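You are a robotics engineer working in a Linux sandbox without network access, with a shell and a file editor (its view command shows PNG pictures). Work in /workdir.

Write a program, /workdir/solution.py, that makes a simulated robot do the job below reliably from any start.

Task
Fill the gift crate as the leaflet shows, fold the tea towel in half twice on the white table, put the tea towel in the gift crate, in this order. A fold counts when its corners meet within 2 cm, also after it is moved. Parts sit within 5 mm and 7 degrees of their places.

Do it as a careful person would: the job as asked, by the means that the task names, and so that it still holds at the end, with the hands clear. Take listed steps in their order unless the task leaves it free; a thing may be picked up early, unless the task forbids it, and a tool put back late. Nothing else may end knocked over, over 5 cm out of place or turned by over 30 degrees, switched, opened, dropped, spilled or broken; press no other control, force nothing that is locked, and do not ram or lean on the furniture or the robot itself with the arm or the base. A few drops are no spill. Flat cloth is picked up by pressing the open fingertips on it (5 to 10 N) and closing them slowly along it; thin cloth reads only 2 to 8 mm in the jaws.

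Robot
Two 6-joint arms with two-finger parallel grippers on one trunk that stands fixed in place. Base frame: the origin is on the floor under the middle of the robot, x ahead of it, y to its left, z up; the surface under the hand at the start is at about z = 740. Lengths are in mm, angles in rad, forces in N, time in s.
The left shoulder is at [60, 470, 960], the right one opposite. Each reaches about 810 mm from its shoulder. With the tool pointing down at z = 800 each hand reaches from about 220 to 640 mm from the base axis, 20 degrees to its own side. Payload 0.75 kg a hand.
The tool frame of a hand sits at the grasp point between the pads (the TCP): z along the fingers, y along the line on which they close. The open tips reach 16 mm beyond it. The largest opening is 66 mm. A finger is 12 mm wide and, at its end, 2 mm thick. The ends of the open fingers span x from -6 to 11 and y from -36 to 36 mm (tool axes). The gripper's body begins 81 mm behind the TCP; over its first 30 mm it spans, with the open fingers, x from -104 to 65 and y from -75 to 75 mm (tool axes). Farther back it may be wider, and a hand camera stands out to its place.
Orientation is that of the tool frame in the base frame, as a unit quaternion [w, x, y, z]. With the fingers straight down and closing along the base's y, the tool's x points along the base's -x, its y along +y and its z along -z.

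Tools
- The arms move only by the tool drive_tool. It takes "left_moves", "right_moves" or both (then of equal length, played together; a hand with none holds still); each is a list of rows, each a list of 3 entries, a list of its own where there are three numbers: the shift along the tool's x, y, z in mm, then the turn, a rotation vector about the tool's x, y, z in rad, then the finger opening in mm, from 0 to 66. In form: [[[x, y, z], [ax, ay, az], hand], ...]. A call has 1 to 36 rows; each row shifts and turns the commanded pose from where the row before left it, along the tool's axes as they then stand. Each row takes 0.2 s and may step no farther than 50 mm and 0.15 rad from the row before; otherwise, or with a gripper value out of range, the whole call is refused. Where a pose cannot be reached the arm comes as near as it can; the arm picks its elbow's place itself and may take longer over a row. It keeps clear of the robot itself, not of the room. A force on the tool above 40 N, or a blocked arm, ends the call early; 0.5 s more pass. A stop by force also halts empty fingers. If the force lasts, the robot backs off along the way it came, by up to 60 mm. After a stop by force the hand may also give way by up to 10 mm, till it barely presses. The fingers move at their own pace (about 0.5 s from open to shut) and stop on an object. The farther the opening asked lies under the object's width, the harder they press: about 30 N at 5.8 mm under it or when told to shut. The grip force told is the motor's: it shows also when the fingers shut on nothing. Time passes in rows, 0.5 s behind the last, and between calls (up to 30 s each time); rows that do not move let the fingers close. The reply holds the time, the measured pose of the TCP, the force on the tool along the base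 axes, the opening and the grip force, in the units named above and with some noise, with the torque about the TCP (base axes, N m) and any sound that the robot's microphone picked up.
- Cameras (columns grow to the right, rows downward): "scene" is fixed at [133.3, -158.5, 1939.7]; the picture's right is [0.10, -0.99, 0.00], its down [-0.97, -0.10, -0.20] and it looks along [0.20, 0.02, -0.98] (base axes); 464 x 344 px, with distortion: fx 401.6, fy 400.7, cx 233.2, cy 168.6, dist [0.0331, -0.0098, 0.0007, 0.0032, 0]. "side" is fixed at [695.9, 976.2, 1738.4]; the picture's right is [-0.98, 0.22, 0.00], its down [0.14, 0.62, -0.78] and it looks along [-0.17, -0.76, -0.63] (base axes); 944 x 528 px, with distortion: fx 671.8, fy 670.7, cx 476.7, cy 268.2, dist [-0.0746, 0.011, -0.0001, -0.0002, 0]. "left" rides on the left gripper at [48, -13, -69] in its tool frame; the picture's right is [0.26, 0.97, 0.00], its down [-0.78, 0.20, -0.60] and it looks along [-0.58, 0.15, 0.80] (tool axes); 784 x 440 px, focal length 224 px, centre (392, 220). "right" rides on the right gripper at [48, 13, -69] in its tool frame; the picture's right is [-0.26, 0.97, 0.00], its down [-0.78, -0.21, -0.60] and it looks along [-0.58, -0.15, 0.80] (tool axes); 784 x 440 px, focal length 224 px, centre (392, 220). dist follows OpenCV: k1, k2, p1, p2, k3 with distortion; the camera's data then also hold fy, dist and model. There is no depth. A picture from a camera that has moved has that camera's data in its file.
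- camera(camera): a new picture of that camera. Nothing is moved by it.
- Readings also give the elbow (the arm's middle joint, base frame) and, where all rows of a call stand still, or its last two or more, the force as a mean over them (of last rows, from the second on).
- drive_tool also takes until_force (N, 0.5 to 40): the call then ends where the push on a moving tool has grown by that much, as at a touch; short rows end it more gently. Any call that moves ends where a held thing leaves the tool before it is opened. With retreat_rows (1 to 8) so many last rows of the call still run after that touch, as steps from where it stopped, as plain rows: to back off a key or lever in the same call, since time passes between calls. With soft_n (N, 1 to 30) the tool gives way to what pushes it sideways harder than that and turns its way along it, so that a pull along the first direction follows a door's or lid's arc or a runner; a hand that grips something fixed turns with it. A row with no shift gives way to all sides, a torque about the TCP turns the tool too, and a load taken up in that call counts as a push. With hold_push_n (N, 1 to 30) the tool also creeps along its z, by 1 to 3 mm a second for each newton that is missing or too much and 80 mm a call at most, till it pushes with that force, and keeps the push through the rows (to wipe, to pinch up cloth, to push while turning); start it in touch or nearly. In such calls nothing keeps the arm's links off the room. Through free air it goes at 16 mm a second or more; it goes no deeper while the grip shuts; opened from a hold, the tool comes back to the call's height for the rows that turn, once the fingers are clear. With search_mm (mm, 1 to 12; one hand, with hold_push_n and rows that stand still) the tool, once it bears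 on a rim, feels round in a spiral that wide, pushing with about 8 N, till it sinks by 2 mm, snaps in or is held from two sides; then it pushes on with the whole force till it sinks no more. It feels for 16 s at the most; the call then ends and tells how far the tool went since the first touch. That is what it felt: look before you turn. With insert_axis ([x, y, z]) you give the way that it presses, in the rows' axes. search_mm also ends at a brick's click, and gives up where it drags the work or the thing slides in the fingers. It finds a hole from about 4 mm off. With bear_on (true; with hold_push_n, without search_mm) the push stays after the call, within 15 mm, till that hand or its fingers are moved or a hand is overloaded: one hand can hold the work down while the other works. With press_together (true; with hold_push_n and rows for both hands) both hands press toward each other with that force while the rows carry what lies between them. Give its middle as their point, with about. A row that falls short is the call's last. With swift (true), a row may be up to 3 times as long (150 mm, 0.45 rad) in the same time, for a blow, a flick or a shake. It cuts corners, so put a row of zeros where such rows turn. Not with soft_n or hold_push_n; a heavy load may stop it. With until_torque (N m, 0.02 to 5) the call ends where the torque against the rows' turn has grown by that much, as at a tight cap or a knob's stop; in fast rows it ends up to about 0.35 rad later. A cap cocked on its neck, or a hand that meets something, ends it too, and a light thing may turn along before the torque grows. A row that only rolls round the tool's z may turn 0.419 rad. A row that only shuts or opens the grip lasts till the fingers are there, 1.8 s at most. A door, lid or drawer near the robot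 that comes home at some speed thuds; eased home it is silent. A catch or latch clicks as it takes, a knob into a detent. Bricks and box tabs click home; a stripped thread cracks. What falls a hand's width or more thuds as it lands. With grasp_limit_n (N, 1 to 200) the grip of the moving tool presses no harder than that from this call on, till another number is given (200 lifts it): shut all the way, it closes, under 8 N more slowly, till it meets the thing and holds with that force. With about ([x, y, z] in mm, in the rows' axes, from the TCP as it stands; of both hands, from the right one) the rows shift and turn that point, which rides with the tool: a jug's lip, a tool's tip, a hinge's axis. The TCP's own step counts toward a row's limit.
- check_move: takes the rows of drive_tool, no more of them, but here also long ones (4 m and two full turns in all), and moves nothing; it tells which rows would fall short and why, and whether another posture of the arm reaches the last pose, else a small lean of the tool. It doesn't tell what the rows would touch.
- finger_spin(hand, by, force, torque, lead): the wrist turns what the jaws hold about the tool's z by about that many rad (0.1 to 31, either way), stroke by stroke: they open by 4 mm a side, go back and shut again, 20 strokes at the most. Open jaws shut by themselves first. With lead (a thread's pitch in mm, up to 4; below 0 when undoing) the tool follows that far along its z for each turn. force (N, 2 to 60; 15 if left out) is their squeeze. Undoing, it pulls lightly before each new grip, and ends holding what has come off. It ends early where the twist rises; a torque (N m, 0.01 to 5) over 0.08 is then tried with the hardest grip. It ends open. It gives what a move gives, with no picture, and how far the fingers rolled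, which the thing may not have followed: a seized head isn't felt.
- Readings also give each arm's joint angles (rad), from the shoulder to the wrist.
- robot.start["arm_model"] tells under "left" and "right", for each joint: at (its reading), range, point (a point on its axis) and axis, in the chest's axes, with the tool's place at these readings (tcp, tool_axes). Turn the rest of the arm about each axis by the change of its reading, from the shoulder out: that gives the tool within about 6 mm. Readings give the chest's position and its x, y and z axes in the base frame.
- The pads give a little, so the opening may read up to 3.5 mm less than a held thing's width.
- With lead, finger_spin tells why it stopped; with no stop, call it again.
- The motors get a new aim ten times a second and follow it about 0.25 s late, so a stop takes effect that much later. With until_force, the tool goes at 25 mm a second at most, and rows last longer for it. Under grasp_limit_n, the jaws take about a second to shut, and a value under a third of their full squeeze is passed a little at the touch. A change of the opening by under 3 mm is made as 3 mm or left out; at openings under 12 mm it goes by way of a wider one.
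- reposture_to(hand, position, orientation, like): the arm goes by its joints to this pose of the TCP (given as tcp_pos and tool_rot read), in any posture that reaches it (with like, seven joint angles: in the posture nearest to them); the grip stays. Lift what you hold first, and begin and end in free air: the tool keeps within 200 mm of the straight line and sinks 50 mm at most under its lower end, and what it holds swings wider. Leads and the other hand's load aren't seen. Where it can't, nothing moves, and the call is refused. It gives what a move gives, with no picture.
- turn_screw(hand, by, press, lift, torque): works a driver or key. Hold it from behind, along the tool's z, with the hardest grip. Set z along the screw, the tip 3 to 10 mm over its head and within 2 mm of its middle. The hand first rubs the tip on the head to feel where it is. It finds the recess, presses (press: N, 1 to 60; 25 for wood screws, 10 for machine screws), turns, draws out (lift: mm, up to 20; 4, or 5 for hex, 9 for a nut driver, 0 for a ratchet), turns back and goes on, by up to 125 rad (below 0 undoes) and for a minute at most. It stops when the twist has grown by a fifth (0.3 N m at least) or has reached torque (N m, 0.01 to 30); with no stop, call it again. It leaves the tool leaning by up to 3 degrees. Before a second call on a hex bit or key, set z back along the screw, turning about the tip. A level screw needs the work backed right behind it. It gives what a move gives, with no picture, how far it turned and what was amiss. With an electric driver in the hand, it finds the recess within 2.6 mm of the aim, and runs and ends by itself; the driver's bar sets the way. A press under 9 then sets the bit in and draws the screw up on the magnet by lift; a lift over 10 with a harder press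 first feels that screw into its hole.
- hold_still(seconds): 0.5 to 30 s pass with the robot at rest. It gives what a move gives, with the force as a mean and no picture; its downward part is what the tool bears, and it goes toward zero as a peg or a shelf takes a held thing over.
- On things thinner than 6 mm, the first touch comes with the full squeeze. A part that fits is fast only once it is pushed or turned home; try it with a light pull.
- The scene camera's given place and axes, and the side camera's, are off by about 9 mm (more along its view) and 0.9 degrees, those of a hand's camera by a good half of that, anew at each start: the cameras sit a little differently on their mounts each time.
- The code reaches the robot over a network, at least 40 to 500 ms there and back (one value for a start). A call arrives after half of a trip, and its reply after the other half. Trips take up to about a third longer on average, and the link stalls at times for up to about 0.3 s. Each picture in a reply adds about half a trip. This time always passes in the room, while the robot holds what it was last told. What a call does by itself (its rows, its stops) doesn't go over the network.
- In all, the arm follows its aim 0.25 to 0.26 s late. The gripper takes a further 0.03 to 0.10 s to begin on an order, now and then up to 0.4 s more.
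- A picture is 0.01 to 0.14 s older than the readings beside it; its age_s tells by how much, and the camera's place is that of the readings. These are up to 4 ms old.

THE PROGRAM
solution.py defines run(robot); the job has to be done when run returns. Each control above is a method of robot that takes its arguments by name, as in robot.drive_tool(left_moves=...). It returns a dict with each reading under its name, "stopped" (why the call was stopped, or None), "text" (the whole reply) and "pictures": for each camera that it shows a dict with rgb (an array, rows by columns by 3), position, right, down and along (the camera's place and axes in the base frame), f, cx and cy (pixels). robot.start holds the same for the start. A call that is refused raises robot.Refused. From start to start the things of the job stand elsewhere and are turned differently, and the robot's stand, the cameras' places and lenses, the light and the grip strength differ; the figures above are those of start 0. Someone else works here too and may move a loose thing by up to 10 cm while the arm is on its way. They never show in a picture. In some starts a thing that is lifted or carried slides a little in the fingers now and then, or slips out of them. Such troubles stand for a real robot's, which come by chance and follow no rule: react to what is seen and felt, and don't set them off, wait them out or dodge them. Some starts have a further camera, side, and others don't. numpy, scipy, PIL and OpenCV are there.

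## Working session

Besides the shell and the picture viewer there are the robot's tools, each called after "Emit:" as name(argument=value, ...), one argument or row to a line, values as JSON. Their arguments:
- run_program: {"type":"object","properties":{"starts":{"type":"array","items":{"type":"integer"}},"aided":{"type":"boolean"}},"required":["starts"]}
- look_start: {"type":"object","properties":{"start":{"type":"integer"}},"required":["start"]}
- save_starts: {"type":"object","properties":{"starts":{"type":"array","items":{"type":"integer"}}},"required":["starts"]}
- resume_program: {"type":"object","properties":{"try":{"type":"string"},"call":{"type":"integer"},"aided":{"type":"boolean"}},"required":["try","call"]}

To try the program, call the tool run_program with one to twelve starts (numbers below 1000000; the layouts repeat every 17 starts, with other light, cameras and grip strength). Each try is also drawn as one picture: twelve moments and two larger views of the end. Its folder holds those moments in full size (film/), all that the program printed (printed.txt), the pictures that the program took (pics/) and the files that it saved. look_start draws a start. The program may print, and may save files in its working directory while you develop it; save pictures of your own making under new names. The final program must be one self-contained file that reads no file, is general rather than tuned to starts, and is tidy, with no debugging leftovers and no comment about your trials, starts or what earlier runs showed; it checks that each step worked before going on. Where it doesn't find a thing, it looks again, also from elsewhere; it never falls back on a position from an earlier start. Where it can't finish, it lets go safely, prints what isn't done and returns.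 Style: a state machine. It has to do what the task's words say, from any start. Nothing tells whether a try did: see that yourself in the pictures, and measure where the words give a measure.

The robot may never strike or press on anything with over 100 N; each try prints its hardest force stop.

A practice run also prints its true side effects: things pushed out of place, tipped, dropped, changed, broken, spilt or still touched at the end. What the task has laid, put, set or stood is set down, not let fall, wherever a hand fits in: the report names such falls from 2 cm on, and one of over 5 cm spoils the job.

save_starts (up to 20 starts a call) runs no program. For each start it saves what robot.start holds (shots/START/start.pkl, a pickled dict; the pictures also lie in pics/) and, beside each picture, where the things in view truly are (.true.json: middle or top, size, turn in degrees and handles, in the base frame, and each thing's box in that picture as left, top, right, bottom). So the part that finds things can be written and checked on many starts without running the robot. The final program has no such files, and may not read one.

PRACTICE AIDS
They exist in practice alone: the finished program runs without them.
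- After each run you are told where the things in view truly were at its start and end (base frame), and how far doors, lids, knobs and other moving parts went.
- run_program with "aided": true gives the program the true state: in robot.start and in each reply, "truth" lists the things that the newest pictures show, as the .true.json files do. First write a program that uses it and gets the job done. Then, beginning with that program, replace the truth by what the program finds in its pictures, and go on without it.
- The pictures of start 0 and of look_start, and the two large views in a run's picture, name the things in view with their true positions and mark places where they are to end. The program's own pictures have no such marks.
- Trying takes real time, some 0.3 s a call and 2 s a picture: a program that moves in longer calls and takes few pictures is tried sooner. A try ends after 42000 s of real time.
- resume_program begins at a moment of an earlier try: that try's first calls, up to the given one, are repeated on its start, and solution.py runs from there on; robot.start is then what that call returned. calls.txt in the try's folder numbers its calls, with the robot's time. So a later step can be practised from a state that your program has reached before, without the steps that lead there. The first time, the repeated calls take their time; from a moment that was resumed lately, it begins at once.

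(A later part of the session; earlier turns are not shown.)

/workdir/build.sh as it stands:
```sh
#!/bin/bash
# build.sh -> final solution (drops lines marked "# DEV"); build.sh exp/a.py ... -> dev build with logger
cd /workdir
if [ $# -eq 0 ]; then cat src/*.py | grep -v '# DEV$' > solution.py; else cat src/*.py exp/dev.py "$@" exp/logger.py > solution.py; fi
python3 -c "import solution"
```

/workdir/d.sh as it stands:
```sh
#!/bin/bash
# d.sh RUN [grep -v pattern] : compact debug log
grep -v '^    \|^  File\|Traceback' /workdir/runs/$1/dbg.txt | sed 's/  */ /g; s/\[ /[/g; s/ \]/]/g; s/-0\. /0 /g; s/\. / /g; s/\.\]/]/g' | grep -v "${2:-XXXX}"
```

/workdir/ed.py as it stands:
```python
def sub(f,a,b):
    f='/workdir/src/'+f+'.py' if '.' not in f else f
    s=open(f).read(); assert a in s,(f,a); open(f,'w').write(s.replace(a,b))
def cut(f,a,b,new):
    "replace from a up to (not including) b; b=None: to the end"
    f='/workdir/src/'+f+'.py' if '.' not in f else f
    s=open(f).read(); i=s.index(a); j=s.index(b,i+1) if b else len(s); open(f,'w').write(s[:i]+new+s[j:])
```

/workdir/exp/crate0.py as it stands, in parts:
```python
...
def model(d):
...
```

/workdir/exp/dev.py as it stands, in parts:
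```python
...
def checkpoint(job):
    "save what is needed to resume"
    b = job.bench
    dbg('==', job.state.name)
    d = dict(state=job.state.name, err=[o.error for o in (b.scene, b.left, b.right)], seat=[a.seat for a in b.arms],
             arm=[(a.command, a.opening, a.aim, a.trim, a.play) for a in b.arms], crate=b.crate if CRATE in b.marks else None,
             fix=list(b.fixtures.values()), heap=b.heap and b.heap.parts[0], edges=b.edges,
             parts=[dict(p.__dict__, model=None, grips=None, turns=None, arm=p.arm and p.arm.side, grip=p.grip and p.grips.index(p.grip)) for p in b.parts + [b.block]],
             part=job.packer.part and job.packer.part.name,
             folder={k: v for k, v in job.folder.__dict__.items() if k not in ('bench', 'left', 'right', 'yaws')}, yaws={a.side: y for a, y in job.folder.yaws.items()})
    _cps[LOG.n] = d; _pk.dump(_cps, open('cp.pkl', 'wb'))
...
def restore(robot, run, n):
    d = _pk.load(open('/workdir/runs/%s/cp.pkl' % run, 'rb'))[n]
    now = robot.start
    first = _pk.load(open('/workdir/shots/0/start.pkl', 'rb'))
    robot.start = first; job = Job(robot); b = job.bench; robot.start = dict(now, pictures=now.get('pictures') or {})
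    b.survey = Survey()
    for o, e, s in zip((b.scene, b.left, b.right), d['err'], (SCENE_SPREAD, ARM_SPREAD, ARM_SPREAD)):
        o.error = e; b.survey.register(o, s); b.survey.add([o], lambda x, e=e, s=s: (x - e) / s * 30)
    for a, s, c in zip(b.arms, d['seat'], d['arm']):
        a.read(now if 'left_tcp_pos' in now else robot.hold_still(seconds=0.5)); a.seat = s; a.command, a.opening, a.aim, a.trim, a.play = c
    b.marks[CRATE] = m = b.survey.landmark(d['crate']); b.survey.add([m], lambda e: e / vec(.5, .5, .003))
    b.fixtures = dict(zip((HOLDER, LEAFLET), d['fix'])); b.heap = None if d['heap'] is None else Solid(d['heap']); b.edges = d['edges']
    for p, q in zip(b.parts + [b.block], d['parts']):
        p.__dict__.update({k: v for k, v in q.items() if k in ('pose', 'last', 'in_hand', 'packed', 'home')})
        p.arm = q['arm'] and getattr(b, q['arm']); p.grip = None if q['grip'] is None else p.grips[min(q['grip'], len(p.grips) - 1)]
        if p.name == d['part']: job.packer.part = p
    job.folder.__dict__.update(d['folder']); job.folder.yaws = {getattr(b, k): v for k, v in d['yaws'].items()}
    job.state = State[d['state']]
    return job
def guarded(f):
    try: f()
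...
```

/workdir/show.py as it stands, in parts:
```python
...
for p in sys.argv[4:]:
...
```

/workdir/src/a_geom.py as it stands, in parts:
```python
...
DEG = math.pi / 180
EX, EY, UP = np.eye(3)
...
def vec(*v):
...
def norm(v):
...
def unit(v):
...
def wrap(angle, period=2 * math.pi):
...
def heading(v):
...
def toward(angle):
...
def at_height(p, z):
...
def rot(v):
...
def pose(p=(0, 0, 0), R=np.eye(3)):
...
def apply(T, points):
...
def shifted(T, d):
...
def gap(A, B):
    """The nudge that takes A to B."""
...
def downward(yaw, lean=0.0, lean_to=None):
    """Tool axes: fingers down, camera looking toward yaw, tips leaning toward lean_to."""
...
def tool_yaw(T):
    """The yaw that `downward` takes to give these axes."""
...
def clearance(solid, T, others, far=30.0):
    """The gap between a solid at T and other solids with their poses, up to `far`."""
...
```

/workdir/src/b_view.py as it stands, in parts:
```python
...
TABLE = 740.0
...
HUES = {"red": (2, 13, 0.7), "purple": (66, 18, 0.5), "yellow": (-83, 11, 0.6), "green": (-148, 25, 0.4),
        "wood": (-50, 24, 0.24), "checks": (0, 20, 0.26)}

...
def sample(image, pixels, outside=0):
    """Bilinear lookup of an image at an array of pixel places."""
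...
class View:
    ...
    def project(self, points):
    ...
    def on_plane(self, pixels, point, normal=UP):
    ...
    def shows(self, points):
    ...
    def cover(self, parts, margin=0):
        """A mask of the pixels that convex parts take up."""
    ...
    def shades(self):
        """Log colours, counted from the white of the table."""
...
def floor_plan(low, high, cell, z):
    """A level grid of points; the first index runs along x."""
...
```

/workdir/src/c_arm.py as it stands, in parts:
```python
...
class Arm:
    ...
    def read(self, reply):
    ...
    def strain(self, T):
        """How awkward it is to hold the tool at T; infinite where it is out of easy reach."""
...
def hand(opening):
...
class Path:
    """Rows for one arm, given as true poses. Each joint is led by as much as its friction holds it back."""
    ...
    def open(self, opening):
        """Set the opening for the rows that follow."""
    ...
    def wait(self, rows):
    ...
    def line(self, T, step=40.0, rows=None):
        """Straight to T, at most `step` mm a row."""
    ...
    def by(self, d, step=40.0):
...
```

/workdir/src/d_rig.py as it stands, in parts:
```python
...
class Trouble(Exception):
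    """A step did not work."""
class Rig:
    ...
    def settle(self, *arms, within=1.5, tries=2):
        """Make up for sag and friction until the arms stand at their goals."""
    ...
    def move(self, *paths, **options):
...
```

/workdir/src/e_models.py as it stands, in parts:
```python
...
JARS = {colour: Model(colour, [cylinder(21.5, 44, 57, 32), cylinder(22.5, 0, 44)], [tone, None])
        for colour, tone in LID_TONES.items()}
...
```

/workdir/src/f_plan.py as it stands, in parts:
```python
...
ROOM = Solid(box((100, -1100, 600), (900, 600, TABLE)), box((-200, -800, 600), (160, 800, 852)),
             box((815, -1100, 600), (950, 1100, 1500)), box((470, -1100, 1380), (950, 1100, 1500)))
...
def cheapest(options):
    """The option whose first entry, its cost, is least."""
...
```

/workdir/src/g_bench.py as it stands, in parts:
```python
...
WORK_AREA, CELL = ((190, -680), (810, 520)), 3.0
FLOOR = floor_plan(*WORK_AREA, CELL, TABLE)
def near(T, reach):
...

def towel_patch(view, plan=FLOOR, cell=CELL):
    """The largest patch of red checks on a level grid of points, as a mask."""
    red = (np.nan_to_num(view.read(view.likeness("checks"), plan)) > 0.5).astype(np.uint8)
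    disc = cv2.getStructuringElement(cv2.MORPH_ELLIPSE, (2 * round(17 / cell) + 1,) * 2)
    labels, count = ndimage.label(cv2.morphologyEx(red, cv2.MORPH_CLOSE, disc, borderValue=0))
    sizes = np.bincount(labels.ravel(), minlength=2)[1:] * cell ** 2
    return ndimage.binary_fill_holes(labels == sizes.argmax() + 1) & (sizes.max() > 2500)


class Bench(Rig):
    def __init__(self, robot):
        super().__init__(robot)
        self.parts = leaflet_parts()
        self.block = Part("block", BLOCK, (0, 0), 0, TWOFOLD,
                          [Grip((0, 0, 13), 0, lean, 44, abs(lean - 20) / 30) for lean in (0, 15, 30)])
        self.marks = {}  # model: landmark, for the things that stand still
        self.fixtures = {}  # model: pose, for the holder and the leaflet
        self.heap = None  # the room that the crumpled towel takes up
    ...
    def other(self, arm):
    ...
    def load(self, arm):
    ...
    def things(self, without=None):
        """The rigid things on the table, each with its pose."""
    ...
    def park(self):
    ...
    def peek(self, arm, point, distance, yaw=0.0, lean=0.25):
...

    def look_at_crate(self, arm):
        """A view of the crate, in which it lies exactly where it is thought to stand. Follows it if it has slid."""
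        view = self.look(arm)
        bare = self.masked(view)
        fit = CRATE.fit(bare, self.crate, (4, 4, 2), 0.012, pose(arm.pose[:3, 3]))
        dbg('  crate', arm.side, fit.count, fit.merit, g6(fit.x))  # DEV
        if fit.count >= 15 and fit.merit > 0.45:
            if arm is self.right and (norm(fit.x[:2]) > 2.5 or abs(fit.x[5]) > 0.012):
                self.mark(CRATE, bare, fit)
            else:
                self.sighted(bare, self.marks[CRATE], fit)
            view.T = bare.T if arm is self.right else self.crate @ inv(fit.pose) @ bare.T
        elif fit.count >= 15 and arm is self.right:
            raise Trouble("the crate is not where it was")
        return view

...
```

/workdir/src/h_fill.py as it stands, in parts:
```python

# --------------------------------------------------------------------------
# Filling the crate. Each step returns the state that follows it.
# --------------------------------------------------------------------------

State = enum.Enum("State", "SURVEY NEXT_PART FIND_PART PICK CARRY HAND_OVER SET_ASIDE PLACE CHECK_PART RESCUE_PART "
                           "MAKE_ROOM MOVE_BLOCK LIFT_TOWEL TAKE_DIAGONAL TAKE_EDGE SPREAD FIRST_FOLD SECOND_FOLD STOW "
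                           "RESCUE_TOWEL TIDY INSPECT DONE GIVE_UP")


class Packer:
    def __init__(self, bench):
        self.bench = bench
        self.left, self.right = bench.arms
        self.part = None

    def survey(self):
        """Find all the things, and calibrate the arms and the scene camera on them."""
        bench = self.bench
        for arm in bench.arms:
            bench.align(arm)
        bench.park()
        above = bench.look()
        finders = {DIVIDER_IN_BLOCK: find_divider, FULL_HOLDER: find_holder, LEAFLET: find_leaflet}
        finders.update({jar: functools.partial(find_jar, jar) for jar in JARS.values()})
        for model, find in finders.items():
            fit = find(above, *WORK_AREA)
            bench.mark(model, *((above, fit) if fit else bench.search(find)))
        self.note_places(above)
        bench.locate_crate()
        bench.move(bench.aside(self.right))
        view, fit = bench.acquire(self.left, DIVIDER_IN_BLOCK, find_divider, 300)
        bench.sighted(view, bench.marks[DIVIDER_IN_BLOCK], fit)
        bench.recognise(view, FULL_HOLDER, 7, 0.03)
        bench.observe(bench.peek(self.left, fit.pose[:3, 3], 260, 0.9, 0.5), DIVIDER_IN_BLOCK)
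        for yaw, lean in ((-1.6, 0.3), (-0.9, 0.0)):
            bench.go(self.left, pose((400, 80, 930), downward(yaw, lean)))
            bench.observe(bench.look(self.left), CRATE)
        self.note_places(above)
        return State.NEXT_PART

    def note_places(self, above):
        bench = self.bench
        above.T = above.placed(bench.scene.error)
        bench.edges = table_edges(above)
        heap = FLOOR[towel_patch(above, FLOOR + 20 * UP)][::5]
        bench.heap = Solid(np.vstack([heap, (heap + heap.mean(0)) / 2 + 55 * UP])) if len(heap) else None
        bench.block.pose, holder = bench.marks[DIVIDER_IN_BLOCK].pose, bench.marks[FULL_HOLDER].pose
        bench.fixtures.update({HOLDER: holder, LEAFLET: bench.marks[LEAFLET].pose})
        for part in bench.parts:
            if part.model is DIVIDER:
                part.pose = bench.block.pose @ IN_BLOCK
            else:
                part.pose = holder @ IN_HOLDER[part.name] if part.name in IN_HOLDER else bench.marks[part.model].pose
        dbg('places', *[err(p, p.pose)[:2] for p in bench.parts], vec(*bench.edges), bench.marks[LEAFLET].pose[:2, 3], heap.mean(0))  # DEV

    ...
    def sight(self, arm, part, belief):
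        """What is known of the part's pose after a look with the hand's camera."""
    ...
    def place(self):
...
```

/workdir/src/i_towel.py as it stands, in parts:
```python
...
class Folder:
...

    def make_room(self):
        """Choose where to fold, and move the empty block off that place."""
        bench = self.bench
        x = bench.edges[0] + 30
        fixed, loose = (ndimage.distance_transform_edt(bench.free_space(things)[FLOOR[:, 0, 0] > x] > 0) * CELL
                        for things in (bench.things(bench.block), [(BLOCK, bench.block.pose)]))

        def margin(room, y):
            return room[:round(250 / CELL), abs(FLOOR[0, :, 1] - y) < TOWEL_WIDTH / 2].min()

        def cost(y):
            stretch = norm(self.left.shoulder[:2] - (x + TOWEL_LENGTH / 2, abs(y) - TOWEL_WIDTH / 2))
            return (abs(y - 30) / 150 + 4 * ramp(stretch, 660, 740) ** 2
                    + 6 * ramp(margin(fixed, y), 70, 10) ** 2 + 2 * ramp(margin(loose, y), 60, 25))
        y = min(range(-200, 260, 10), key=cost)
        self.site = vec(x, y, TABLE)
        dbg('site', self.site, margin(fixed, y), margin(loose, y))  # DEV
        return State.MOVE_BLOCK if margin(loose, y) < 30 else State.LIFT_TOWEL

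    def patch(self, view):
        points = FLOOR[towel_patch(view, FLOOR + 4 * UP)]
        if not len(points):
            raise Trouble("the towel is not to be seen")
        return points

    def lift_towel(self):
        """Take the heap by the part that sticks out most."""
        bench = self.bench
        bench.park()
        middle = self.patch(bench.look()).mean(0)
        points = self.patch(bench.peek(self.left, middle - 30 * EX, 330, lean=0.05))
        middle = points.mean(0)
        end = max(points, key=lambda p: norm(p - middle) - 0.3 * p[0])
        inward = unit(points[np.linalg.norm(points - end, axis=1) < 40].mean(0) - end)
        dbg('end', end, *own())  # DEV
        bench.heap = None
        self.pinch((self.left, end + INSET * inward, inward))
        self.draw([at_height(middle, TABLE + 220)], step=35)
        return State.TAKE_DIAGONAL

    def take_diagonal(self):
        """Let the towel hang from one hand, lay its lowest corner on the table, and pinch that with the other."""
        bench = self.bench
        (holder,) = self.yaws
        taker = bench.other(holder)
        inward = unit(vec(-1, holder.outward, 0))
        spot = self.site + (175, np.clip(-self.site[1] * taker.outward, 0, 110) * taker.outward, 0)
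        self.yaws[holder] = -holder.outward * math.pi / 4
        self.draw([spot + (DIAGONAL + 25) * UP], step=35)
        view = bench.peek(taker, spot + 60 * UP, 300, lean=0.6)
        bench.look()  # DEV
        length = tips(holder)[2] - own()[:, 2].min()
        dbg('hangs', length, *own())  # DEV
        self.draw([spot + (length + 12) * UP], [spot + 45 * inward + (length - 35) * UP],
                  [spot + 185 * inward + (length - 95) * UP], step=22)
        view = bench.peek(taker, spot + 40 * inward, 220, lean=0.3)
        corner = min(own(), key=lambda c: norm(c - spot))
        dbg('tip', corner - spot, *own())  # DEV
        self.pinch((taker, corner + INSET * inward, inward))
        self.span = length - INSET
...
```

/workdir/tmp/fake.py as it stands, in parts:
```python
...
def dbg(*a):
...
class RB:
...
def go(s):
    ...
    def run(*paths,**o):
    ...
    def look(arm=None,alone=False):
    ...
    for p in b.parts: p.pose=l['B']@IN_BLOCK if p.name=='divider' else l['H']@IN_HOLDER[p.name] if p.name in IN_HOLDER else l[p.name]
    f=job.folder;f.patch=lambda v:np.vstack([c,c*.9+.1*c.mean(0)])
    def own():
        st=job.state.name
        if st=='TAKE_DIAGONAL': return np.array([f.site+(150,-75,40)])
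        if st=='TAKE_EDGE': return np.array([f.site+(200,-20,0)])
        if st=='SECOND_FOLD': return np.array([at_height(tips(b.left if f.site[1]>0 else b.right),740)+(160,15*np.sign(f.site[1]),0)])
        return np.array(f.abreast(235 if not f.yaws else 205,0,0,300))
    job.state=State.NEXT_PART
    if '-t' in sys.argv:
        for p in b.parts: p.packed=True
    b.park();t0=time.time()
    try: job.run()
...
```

View /workdir/tmp/a.png

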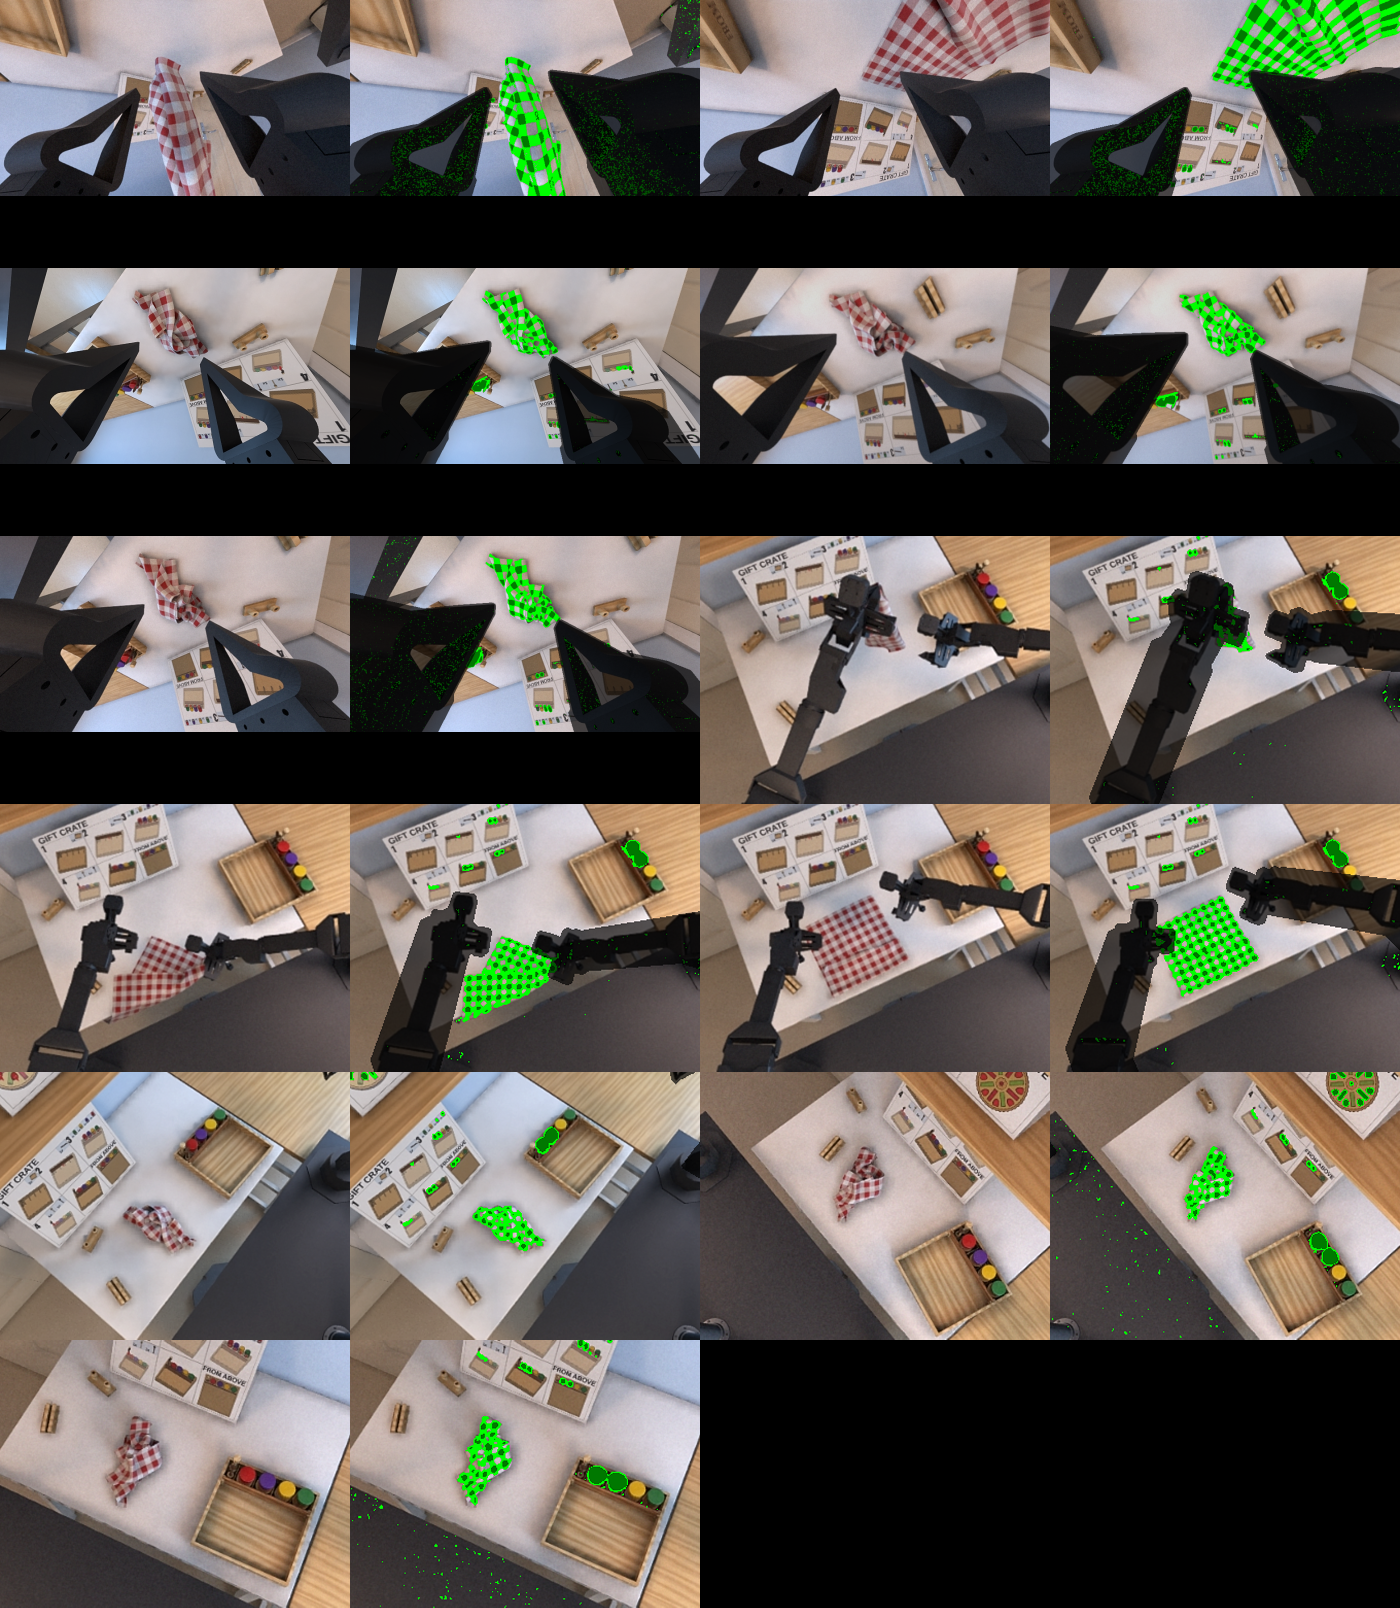

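```bash
cd /workdir && cat > tmp/e.py <<'EOF'
import sys; sys.path.insert(0,'/workdir')
from ed import *
sub('b_view',', "checks": (0, 20, 0.26)}','}')
cut('g_bench','def towel_patch','class Bench','')
sub('g_bench','    def look_at_crate','''    def towel_pixels(self, view):
        """The largest patches of red checks in a view, as a mask."""
        jars = view.cover([apply(T, model.points) for model, T in self.things() if model in JARS.values()], 3)
        red = (view.shades @ vec(1, -1.8, 0.8) > 0.11) & (view.shades[..., 0] > -1.9) & (view.hidden | jars == 0)
        labels, count = ndimage.label(red, np.ones((3, 3)))
        sizes = np.r_[0, np.bincount(labels.ravel())[1:]]
        return (ndimage.binary_fill_holes((sizes > max(150, sizes.max() / 6))[labels]) > view.hidden).astype(np.uint8)

    def towel_points(self, view, area=WORK_AREA, cell=CELL, z=TABLE + 2):
        """The points of a level grid that the towel covers."""
        plan = floor_plan(*area, cell, z)
        return plan[sample(255 * self.towel_pixels(view), view.project(plan)) > 127]

    def look_at_crate''')
sub('h_fill','FLOOR[towel_patch(above, FLOOR + 20 * UP)][::5]','bench.towel_points(above, cell=7, z=TABLE + 20) - 20 * UP')
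s=open('src/h_fill.py').read()
i=s.index('        heap = bench.towel_points');j=s.index('        bench.block.pose, holder');k=s.index("        dbg('places'")
open('src/h_fill.py','w').write(s[:i]+s[j:k]+s[i:j]+s[k:])
EOF
python3 tmp/e.py; python3 - <<'EOF'
s=open('/workdir/src/i_towel.py').read()
room=s[s.index('    def make_room'):s.index('    def patch')]
open('/workdir/src/i_towel.py','w').write('''

# --------------------------------------------------------------------------
# The tea towel. It is lifted by its corners so that its own weight straightens it.
# --------------------------------------------------------------------------

TOWEL_WIDTH, TOWEL_LENGTH = 300.0, 380.0
DIAGONAL = math.hypot(TOWEL_WIDTH, TOWEL_LENGTH)
NIP = vec(8, 0, 16.5)  # where the fingertips hold cloth, in the tool frame
BITE = (11.0, 37.0)  # how far from a corner's tip the two fingers are set down
INSET = BITE[1] / math.sqrt(2)  # how far from the edges a corner is then held
CLOTH = 1.1  # the least opening that cloth gives

Corner = collections.namedtuple("Corner", "tip inward")


def tips(arm):
    return apply(arm.pose, NIP)


def tips_at(point, R):
    return pose(point - R @ NIP, R)


def corner_of(points, outward):
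    """The corner of a patch that lies farthest in a direction: the tightest right angle around it."""
    tip = points[(points @ outward).argmax()]
    close = points[np.linalg.norm(points - tip, axis=1) < 50] - tip
    wedges = []
    for angle in heading(-close.mean(0)) + np.linspace(-0.5, 0.5, 41):
        normals = np.array([toward(angle - math.pi / 4), toward(angle + math.pi / 4)])
        apex = (close @ normals.T).max(0) @ normals
        wedges.append((norm(apex) + 5 * norm(toward(angle) + unit(close.mean(0))), apex, -toward(angle)))
    _, apex, inward = cheapest(wedges)
    return Corner(at_height(tip + apex * min(1, 6 / (norm(apex) + 1e-6)), TABLE), inward)


class Folder:
    def __init__(self, bench):
        self.bench = bench
        self.left, self.right = bench.arms
        self.site = None  # the middle of the line on which the folds are to lie
        self.yaws = {}  # for each hand that holds the towel, how it is turned

    def hold_poses(self, arm, point, yaw, before):
        """(cost, pose) for the ways to hold the fingertips at a point."""
        way = heading(point - arm.shoulder)
        for lean, aside, turn in itertools.product(np.arange(0, 1.45, 0.12), (0, -0.5, 0.5), (0, -0.4, 0.4)):
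            T = tips_at(point, downward(yaw + turn, lean, way + aside))
            yield arm.strain(T) + abs(lean - 0.35) + abs(aside) + 5 * abs(turn) + norm(gap(before, T)[3:]), T

    def pinch_poses(self, arm, point, across):
        """(cost, pose) for the ways to pinch at a point; the fingers close on a level line, best along `across`."""
        for side, turn, lean in itertools.product((-1, 1), np.arange(-4, 5) * 0.2, np.arange(0.12, 1.0, 0.12)):
            R = downward(heading(across) + side * math.pi / 2 + turn, lean)
            T = tips_at(at_height(point, TABLE + 2 + 3 * math.sin(lean)), R)
            yield arm.strain(T) + arm.strain(shifted(T, 50 * UP)) / 3 + abs(lean - 0.4) + 5 * turn ** 2, T

    def choose(self, *offers):
        """One pose from each hand's offers: the cheapest that keep clear of the room and of each other."""
        obstacles, shape = [(ROOM, pose(-20 * UP))] + self.bench.things(), hand(26)
        ranked = [sorted((option for option in offer if option[0] < math.inf), key=lambda option: option[0])
                  for offer in offers]
        clear = [itertools.islice((option for option in options if clearance(shape, option[1], obstacles, 9) > 8), 25)
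                 for options in ranked]
        for choice in sorted(itertools.product(*clear), key=lambda choice: sum(cost for cost, _ in choice)):
            first, *others = poses = [T for _, T in choice]
            if clearance(shape, first, [(shape, T) for T in others]) > 24:
                return poses
        raise Trouble("the hands cannot get there")

    def draw(self, *stops, step=28.0):
        """Take the hands that hold the towel through stops, each a point for every such hand, the left first."""
        paths = [Path(arm) for arm in self.bench.arms if arm in self.yaws]
        for points in stops:
            begins = [apply(path.end, NIP) for path in paths]
            legs = math.ceil(max(map(norm, np.subtract(points, begins))) / 150 + 0.01)
            turns = [wrap(self.yaws[path.arm] - tool_yaw(path.end)) for path in paths]
            for rest in np.linspace(1, 0, legs + 1)[1:]:
                goals = self.choose(*(self.hold_poses(path.arm, point + rest * (begin - point),
                                                      self.yaws[path.arm] - rest * turn, path.end)
                                      for path, point, begin, turn in zip(paths, points, begins, turns)))
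                effort = max(norm(gap(path.end, T) * (1, 1, 1, 150, 150, 150)) for path, T in zip(paths, goals))
                for path, T in zip(paths, goals):
                    path.line(T, rows=math.ceil(effort / step + 0.01))
        self.bench.move(*paths)
        dbg('  drew', [path.arm.width for path in paths], *[tips(path.arm).round() for path in paths], '|', *own())  # DEV
        if any(path.arm.width < CLOTH for path in paths):
            raise Trouble("it has left the fingers")

    def pinch(self, corners, bite=BITE):
        """Press the open fingertips on the cloth, close them slowly and lift. `corners` gives a corner for each arm."""
        bench, opening = self.bench, bite[1] - bite[0]
        goals = dict(zip(corners, self.choose(*(self.pinch_poses(arm, tip + np.mean(bite) * inward, inward)
                                                for arm, (tip, inward) in corners.items()))))
        dbg('  pinch', *[(arm.side, apply(T, NIP).round(), round(tool_yaw(T) / DEG), round(math.acos(-T[2, 2]) / DEG)) for arm, T in goals.items()])  # DEV
        for arm, T in goals.items():
            bench.go(arm, shifted(T, 55 * UP), opening)
        bench.move(*(Path(arm).line(shifted(T, 12 * UP), 20) for arm, T in goals.items()))
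        bench.settle(*goals, tries=1)
        paths = []
        for arm, T in goals.items():
            # A soft arm pushes straight down when it is sent down and back. The inner finger keeps its place.
            paths.append(Path(arm).line(T, 5).by(4 * unit(at_height(arm.shoulder - T[:3, 3], 0)) - 7 * UP, 5))
            for width in np.arange(opening - 4, 12, -4):
                paths[-1].open(width).by(2 * np.sign(T[:3, 1] @ corners[arm].inward) * T[:3, 1], 1.1)
            paths[-1].open(0).wait(1)
        bench.move(*paths)
        [bench.look(arm) for arm in goals]; dbg('  pinched', *[(arm.width, (tips(arm) - apply(T, NIP)).round(), arm.force[2]) for arm, T in goals.items()])  # DEV
        for _ in range(3):
            if not bench.run(*(Path(arm).line(shifted(T, 40 * UP + 22 * corners[arm].inward), 10) for arm, T in goals.items())):
                break
        [bench.look(arm) for arm in goals]; dbg('  lifted', [arm.width for arm in goals], *own())  # DEV
        self.yaws.update({arm: tool_yaw(T) for arm, T in goals.items() if arm.width > CLOTH})

    def release(self, *arms, outwards=((0, 0, 0),) * 2):
        self.bench.move(*(Path(arm).open(22).by(8 * vec(*outward), 3).by(10 * (outward + 2 * UP), 8).by(50 * UP, 25)
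                          for arm, outward in zip(arms, outwards)))
        for arm in arms:
            del self.yaws[arm]

    def corner_in(self, view, expected):
        """The corner that a view shows near an expected one, and whether all around its tip is in sight."""
        points = self.bench.towel_points(view, near(pose(expected.tip), 120), 1.0)
        if len(points) < 500:
            return expected, False
        found = corner_of(points, -expected.inward)
        around = found.tip + [6 * toward(angle) for angle in range(6)]
        clear = view.shows(around).all() and abs(found.tip - expected.tip).max() < 108
        dbg('  corner', view.arm and view.arm.side, clear, (found.tip - expected.tip)[:2].round(), round(heading(found.inward) / DEG), 'true', (min(own(), key=lambda c: norm(c - found.tip)) - found.tip).round())  # DEV
        return found, clear

    def find_corner(self, arm, corner):
        """Look closely for the corner that is expected to lie like this one."""
        seen = corner
        for distance in (220, 300, 220):
            seen, clear = self.corner_in(self.bench.peek(arm, seen.tip, distance, lean=0.2), Corner(seen.tip, corner.inward))
            if clear:
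                return seen
        raise Trouble("a corner is not to be seen")

    def take_corners(self, corners):
        """Pinch a corner with each of these arms, and try again with a wider bite where that fails."""
        for attempt in range(4):
            found = {arm: self.find_corner(arm, corner) for arm, corner in corners.items()}
            self.pinch(found, (BITE[0] + 2 * attempt, BITE[1] + 5 * attempt))
            corners = {arm: corner for arm, corner in found.items() if arm not in self.yaws}
            if not corners:
                return
        raise Trouble("the fingers do not catch it")

'''+room+'''    def patch(self, view):
        points = self.bench.towel_points(view)
        if len(points) < 300:
            raise Trouble("the towel is not to be seen")
        return points

    def lift_towel(self):
        """Take the heap by the part that sticks out most."""
        bench = self.bench
        bench.park()
        middle = self.patch(bench.look()).mean(0)
        for attempt in range(4):
            points = self.patch(bench.peek(self.left, middle - 30 * EX, 330, lean=0.05))
            middle = points.mean(0)
            end = max(points, key=lambda p: norm(p - middle) - 0.3 * p[0])
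            inward = unit(points[np.linalg.norm(points - end, axis=1) < 50].mean(0) - end)
            dbg('end', end, *own())  # DEV
            bench.heap = None
            self.pinch({self.left: Corner(end, inward)}, (5 + 4 * attempt, 43 + 10 * attempt))
            if self.yaws:
                self.draw([at_height(middle, TABLE + 220)], step=35)
                return State.TAKE_DIAGONAL
        raise Trouble("the fingers do not catch it")

    def hanging_length(self, holder, taker):
        """How far the towel hangs down from one hand, seen from the side by the other."""
        top = tips(holder)
        view = self.bench.peek(taker, at_height(top, TABLE + 50), 280, lean=0.95)
        rows, columns = np.nonzero(self.bench.towel_pixels(view))
        points = view.on_plane(np.c_[columns, rows], top, at_height(top - view.eye, 0))
        heights = points[np.linalg.norm((points - top)[:, :2], axis=1) < 150, 2]
        if len(heights) < 100:
            raise Trouble("it does not hang from the hand")
        dbg('hangs', top[2] - heights.min(), 'true', top[2] - own()[:, 2].min(), view.eye)  # DEV
        return min(top[2] - heights.min(), DIAGONAL - 15)

    def take_diagonal(self):
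        """Let the towel hang from one hand, lay its lowest corner on the table, and pinch that with the other."""
        bench = self.bench
        (holder,) = self.yaws
        taker = bench.other(holder)
        inward = unit(vec(-1, holder.outward, 0))
        spot = self.site + (175, np.clip(-self.site[1] * taker.outward, 0, 110) * taker.outward, 0)
        self.yaws[holder] = -holder.outward * math.pi / 4
        self.draw([spot + (DIAGONAL + 5) * UP], step=35)
        length = self.hanging_length(holder, taker)
        self.draw([spot + (length + 12) * UP], [spot + 45 * inward + (length - 40) * UP],
                  [spot + 185 * inward + (length - 110) * UP], step=22)
        self.take_corners({taker: Corner(spot, inward)})
        self.span = length - BITE[1]
        if holder is self.right or length > DIAGONAL - 80:
            return State.TAKE_EDGE
        self.draw([self.site + (80, 130, 60), self.site + (150, 0, 200)])
        self.release(holder)
        bench.move(bench.aside(holder))
        return State.TAKE_DIAGONAL

    def abreast(self, x, y, height, apart):
        return [self.site + (x, y + side * apart / 2, height) for side in (1, -1)]

    def lay(self, y, apart, hanging, edge):
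        """Lower the hanging towel while drawing it toward the robot; its lower edge stays `edge` beyond the site."""
        far = edge + 20
        while max(norm((point - arm.shoulder)[:2]) for arm, point in zip(self.bench.arms, self.abreast(far, y, 0, apart))) > 700:
            far -= 10
        self.draw(self.abreast(far, y, hanging + 45, apart), step=32)
        self.bench.look()  # DEV
        self.draw(self.abreast(far - 45, y, hanging - 15, apart), self.abreast(far / 2 - 30, y, hanging - far / 4, apart),
                  self.abreast(-25, y, hanging - far + 15, apart), step=22)

    def take_edge(self):
        """Stretched along its diagonal, the towel lies down with its other two corners out. Pinch one of them."""
        self.yaws = {arm: -arm.outward * math.pi / 4 for arm in self.bench.arms}
        apart, depth = self.span - 12, TOWEL_WIDTH * TOWEL_LENGTH / DIAGONAL
        y = apart / 2 - 130
        self.draw(self.abreast(120, y, depth + 130, 280), self.abreast(150, y, depth + 70, apart))
        self.lay(y, apart, depth + 10, 195)
        self.draw(self.abreast(-15, y, 30, apart - 20))
        self.release(self.left)
        peak = at_height(tips(self.right), TABLE) + (200, TOWEL_WIDTH ** 2 / DIAGONAL - 55, 0)
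        self.take_corners({self.left: Corner(peak, unit((-1, 0.3, 0)))})
        return State.SPREAD

    def far_corners(self, y, edge, width):
        return [Corner(tip, unit((-1, -side, 0))) for tip, side in zip(self.abreast(edge, y, 0, width), (1, -1))]

    def spread(self):
        """Lay the towel down so that its two free corners lie flat and uncovered."""
        apart, hanging = TOWEL_WIDTH - 2 * INSET - 3, TOWEL_LENGTH - INSET
        self.yaws = {arm: -arm.outward * math.pi / 4 for arm in self.bench.arms}
        self.draw([tips(self.left) + 150 * UP, tips(self.right) + 130 * UP], self.abreast(130, 0, hanging, apart))
        self.lay(0, apart, hanging, 240)
        self.draw(self.abreast(40, 0, 70, apart), self.abreast(75, 0, 20, apart))
        self.release(*self.bench.arms)
        return State.FIRST_FOLD

    def fold_back(self, expected):
        """Bring the held corners down onto those that lie on the table, and let go."""
        bench = self.bench
        view = bench.look()
        [bench.look(arm) for arm in bench.arms]  # DEV
        left, right = (self.corner_in(view, corner)[0].tip for corner in expected)
        along = unit(left - right)
        inwards = np.array([unit(np.cross(UP, along) - side * along) for side in (1, -1)])
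        ends, begins = [left, right] + BITE[1] * inwards, np.array([tips(arm) for arm in bench.arms])
        reach = norm((ends - begins).mean(0)[:2])
        self.draw(0.8 * begins + 0.2 * ends + 0.22 * reach * UP, 0.4 * begins + 0.6 * ends + 0.24 * reach * UP,
                  ends + 28 * UP, ends + 11 * UP, step=16)
        bench.settle(*bench.arms, within=2.0, tries=1)
        [bench.look(arm) for arm in bench.arms]; dbg('before release', *own(), *ends)  # DEV
        self.release(*bench.arms, outwards=-inwards)
        [bench.look(arm) for arm in bench.arms]; dbg('folded', *own())  # DEV
        self.corners = [Corner(*corner) for corner in zip((left, right), inwards)]

    def first_fold(self):
        self.take_corners(dict(zip(self.bench.arms, self.far_corners(0, 240, TOWEL_WIDTH))))
        apart, hanging, edge = TOWEL_WIDTH - 2 * INSET, TOWEL_LENGTH - INSET, TOWEL_LENGTH / 2 + 5
        self.draw(self.abreast(150, 0, 200, apart))
        self.lay(0, apart, hanging, edge)
        self.fold_back(self.far_corners(0, edge, TOWEL_WIDTH))
        return State.SECOND_FOLD

    def second_fold(self):
        bench = self.bench
        bench.park(); bench.look()  # DEV
        turn = 1 if self.site[1] > 0 else -1
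        far, opposite = self.corners[::-turn]
        close = Corner(far.tip + unit(far.inward + opposite.inward) * TOWEL_LENGTH / 2, -opposite.inward)
        seeker = self.right if turn > 0 else self.left
        ends = [self.find_corner(seeker, corner) for corner in (far, close)]
        bench.move(bench.aside(seeker))
        self.pinch(dict(zip(bench.arms, ends[::turn])))
        points = [at_height(tips(arm), TABLE) for arm in bench.arms]
        apart, hanging, edge = TOWEL_LENGTH / 2 - 2 * INSET, TOWEL_WIDTH - INSET, TOWEL_WIDTH / 2 + 15
        self.draw([point + (0, turn * 90, hanging + 30) for point in points])
        middle, half = (tips(self.left) + tips(self.right)) / 2, unit(points[0] - points[1]) * apart / 2
        for k in (1, 2, 3):
            self.yaws = {arm: yaw + turn * math.pi / 6 for arm, yaw in self.yaws.items()}
            self.draw([middle + side * rot(turn * k * math.pi / 6 * UP) @ half for side in (1, -1)])
        y = float(np.clip(-30 - self.site[1], -55, 55))
        self.lay(y, apart, hanging, edge)
        self.fold_back(self.far_corners(y, edge, TOWEL_LENGTH / 2))
        return State.STOW

    def stow(self):
        bench = self.bench
        bench.park(); bench.look()
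        bench.peek(self.right, (self.corners[0].tip + self.corners[1].tip) / 2 - 70 * EX, 260)
        dbg(LOG.truth['tea towel'])
        return State.DONE
''')
EOF
python3 - <<'EOF'
import sys; sys.path.insert(0,'/workdir')
from ed import *
cut('tmp/fake.py','    def own():','    job.state=State.NEXT_PART','''    def own(): return np.zeros((0,3))
    f.corner_in=lambda v,e:(e,True);f.hanging_length=lambda *a:445
''')
EOF
python3 tmp/fake.py -t 0 2 3 6 9 13 15
```

```text
   site [ 250. -120.  740.] 68.54195795277518 198.0
0 DONE sim 156 cpu 8
   site [300.  60. 740.] 36.124783736376884 60.0
2 DONE sim 156 cpu 8
   site [300. 110. 740.] 123.0 84.0
3 DONE sim 156 cpu 8
   site [300. 100. 740.] 141.0 66.0
6 DONE sim 156 cpu 8
   site [250.  70. 740.] 120.0 63.0
9 DONE sim 155 cpu 8
   site [250.  70. 740.] 72.56031973468694 114.0
13 DONE sim 156 cpu 8
   site [250. 190. 740.] 72.56031973468694 0.0
   block to [586. 268. 740.]
15 DONE sim 176 cpu 9
```

```bash
cd /workdir && cat >> exp/dev.py <<'EOF'
def auto_restore(robot):
    import glob
    now = robot.start
    for fn in sorted(glob.glob('/workdir/runs/*/cp.pkl'))[::-1]:
        cps = _pk.load(open(fn, 'rb')); f = open(fn.replace('cp.pkl', 'log.pkl'), 'rb'); last = None
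        while True:
            try: n, name, kw, r, t = _pk.load(f)
            except Exception: break
            last = r if 'left_tcp_pos' in r else last
            if n in cps and abs(last['time_s'] - now.get('time_s', last['time_s'])) < 4:
                if 'left_tcp_pos' not in now: now = robot.start = robot.hold_still(seconds=0.5)
                if all(norm(np.subtract(last[k], now[k])) < 1.2 for k in ('left_tcp_pos', 'right_tcp_pos')):
                    dbg('restored', fn, n); job = restore(robot, fn.split('/')[-2], n); job.bench.look(); return job
EOF
cat > exp/res.py <<'EOF'

def run(robot):
    guarded(lambda: auto_restore(robot).run())
EOF
./build.sh exp/res.py; sed -n '314,318p' runs/012_start20/calls.txt
```

```text
314 404.4 s drive_tool
315 406.4 s drive_tool
316 406.8 s camera
317 408.5 s drive_tool
318 409.5 s drive_tool
```

Emit:
resume_program(
  try="011_start20",
  call=315,
  aided=true,
)

```text
start 20: the program ran to its end; ended at 456 s after 38 calls; force stops 0; side effects: none; picture: runs/013_start20/film.png
truly, at the start (base frame, mm): gift crate middle [482.0, -356.0, 760.0], turned -179.0 degrees; crate divider middle [405.0, 380.0, 767.0], turned -158.0 degrees; rhubarb sauce jar middle [506.0, -117.0, 768.0], turned 51.0 degrees; chia jam jar middle [358.0, -37.0, 768.0], turned -5.0 degrees; maple syrup jar middle [689.0, -253.0, 768.0], turned -65.0 degrees; chutney jar middle [554.0, 69.0, 768.0], turned 144.0 degrees; jam spoon middle [693.0, 426.0, 804.0], turned -64.0 degrees; syrup dipper middle [717.0, 376.0, 800.0], turned -64.0 degrees; tea towel middle [418.0, 170.0, 759.0], its own corners [[531.0, 177.0, 741.0], [452.0, 222.0, 741.0], [290.0, 106.0, 741.0], [380.0, 194.0, 776.0]], 19% lying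 open; white table top [580.0, 50.0, 740.0], turned 90.0 degrees; gift crate top [482.0, -325.0, 746.0], turned 1.0 degrees; slotted block middle [405.0, 380.0, 749.0], turned -68.0 degrees
truly, at the end (base frame, mm): gift crate middle [485.0, -358.0, 760.0], turned -179.0 degrees; crate divider middle [487.0, -426.0, 767.0], turned 1.0 degrees; rhubarb sauce jar middle [555.0, -456.0, 774.0], turned 97.0 degrees; chia jam jar middle [501.0, -458.0, 774.0], turned -108.0 degrees; maple syrup jar middle [444.0, -460.0, 774.0], turned -20.0 degrees; chutney jar middle [389.0, -455.0, 774.0], turned 173.0 degrees; jam spoon middle [595.0, -443.0, 798.0], turned -178.0 degrees; syrup dipper middle [594.0, -473.0, 795.0], turned -143.0 degrees; tea towel middle [401.0, 111.0, 743.0], its own corners [[485.0, -34.0, 741.0], [475.0, 258.0, 741.0], [475.0, 259.0, 749.0], [475.0, -22.0, 743.0]], 47% lying open; white table top [580.0, 50.0, 740.0], turned 90.0 degrees; gift crate top [484.0, -328.0, 746.0], turned 1.0 degrees; slotted block middle [405.0, 380.0, 749.0], turned -68.0 degrees; spoon holder middle [706.0, 403.0, 760.0], turned -65.0 degrees; gift crate leaflet middle [768.0, 121.0, 873.0], turned -90.0 degrees
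began 17:45:51
PicklingError("Can't pickle <class '<run_path>.Corner'>: import of module '<run_path>' failed")
ended 17:48:46 real 175 cpu 4 sim 455.8
```

Emit:
resume_program(
  try="011_start30",
  call=268,
  aided=true,
)

```text
start 30: the program ran to its end; ended at 354 s after 0 calls; force stops 0; side effects: none; picture: runs/014_start30/film.png
truly, at the start (base frame, mm): gift crate middle [393.0, -295.0, 760.0], turned -89.0 degrees; crate divider middle [424.0, 367.0, 767.0], turned -159.0 degrees; rhubarb sauce jar middle [538.0, -62.0, 768.0], turned 179.0 degrees; chia jam jar middle [479.0, 17.0, 768.0], turned 3.0 degrees; maple syrup jar middle [713.0, -369.0, 768.0], turned 68.0 degrees; chutney jar middle [739.0, -213.0, 768.0], turned 16.0 degrees; jam spoon middle [600.0, 311.0, 804.0], turned -106.0 degrees; syrup dipper middle [585.0, 257.0, 800.0], turned -106.0 degrees; tea towel middle [423.0, 82.0, 760.0], its own corners [[538.0, 86.0, 741.0], [462.0, 132.0, 741.0], [279.0, 41.0, 741.0], [401.0, 100.0, 778.0]], 19% lying open; white table top [530.0, 0.0, 740.0], turned 90.0 degrees; gift crate top [363.0, -295.0, 746.0], turned 91.0 degrees
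truly, at the end (base frame, mm): gift crate middle [394.0, -294.0, 760.0], turned -89.0 degrees; crate divider middle [462.0, -293.0, 767.0], turned -89.0 degrees; rhubarb sauce jar middle [489.0, -225.0, 774.0], turned 134.0 degrees; chia jam jar middle [495.0, -281.0, 774.0], turned 92.0 degrees; maple syrup jar middle [495.0, -336.0, 774.0], turned -157.0 degrees; chutney jar middle [497.0, -387.0, 774.0], turned 121.0 degrees; jam spoon middle [479.0, -184.0, 798.0], turned -90.0 degrees; syrup dipper middle [506.0, -184.0, 795.0], turned 30.0 degrees; tea towel middle [424.0, 82.0, 759.0], its own corners [[538.0, 86.0, 741.0], [462.0, 132.0, 741.0], [279.0, 40.0, 741.0], [402.0, 100.0, 777.0]], 19% lying open; white table top [530.0, 0.0, 740.0], turned 90.0 degrees; gift crate top [364.0, -294.0, 746.0], turned 91.0 degrees; gift crate leaflet middle [739.0, 75.0, 873.0], turned -90.0 degrees; spoon holder middle [593.0, 284.0, 760.0], turned -107.0 degrees
truly, parts that move: door lever turns from 0 (shut) to 40 (open) degrees: -0 at the start, -0 to -0 on the way, -0 at the end
began 18:00:56
EOFError('Ran out of input')
ended 18:00:56 real 0 cpu 1 sim 353.3
```

```bash
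cd /workdir && rm runs/013_start20/cp.pkl; python3 - <<'EOF'
import sys; sys.path.insert(0,'/workdir')
from ed import *
sub('exp/dev.py',"folder={k: v for k","folder={k: [tuple(c) for c in v] if k == 'corners' and v else v for k")
sub('exp/dev.py',"    job.state = State[d['state']]","    job.folder.corners = [Corner(*c) for c in d['folder'].get('corners') or []]\n    job.state = State[d['state']]")
EOF
./d.sh 013_start20 'rec \| off \|route' | cut -c1-170;  python3 show.py 013_start20 3 0.62 12-16 19-38
```

```text
[0 406s] restored /workdir/runs/011_start20/cp.pkl 315
[1 406s] == FIRST_FOLD
[3 408s] corner left True [32 14] -129 true [-4 2 1]
[5 410s] corner right True [48 22] 141 true [-4 2 1]
[5 410s] pinch ('left', array([552., 256., 743]), -39, 14) ('right', array([564., -3., 744]), 51, 41)
[12 423s] pinched (0.0, array([-2., -3., 1]), np.float64(2.1)) (2.0, array([-4., 1., -0]), np.float64(0.2))
[15 425s] lifted [0.0, 2.0] [361 -27 743] [406 257 743] [565 268 741] [547 7 767]
[17 427s] corner left True [3 -7] -133 true [-5 0 1]
[17 427s] pinch ('left', array([551., 248., 743]), -43, 14)
[22 435s] pinched (1.8, array([-2., -4., 1]), np.float64(1.5))
[24 437s] lifted [1.8] [362 -26 743] [409 259 743] [540 252 778] [548 9 772]
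[25 439s] drew [1.8, 2.0] [445 236 942] [444 -11 937] | [366 -26 759] [402 251 807] [449 253 935] [445 -13 927]
[26 442s] drew [1.8, 2.0] [509 237 1139] [507 -11 1134] | [494 -17 742] [509 269 760] [515 250 1127] [511 -11 1123]
[28 447s] drew [1.8, 2.0] [271 233 896] [270 -12 895] | [479 -35 741] [472 256 741] [277 247 884] [269 -16 886]
[31 447s] corner None True [-4 3] -126 true [-14 -7 1]
[31 447s] corner None True [5 -3] 133 true [-16 8 1]
[32 452s] drew [1.8, 2.0] [460 234 752] [466 -16 751] | [483 -35 741] [474 257 741] [464 249 743] [467 -20 742]
[35 453s] before release [484 -34 741] [474 257 741] [463 251 743] [469 -20 742] [460.17 236.48 740] [468.11 -17.87 740]
[38 456s] folded [485 -34 741] [475 258 741] [475 259 749] [475 -22 743]
[38 456s] == SECOND_FOLD
_pickle.PicklingError: Can't pickle <class '<run_path>.Corner'>: import of module '<run_path>' failed
```

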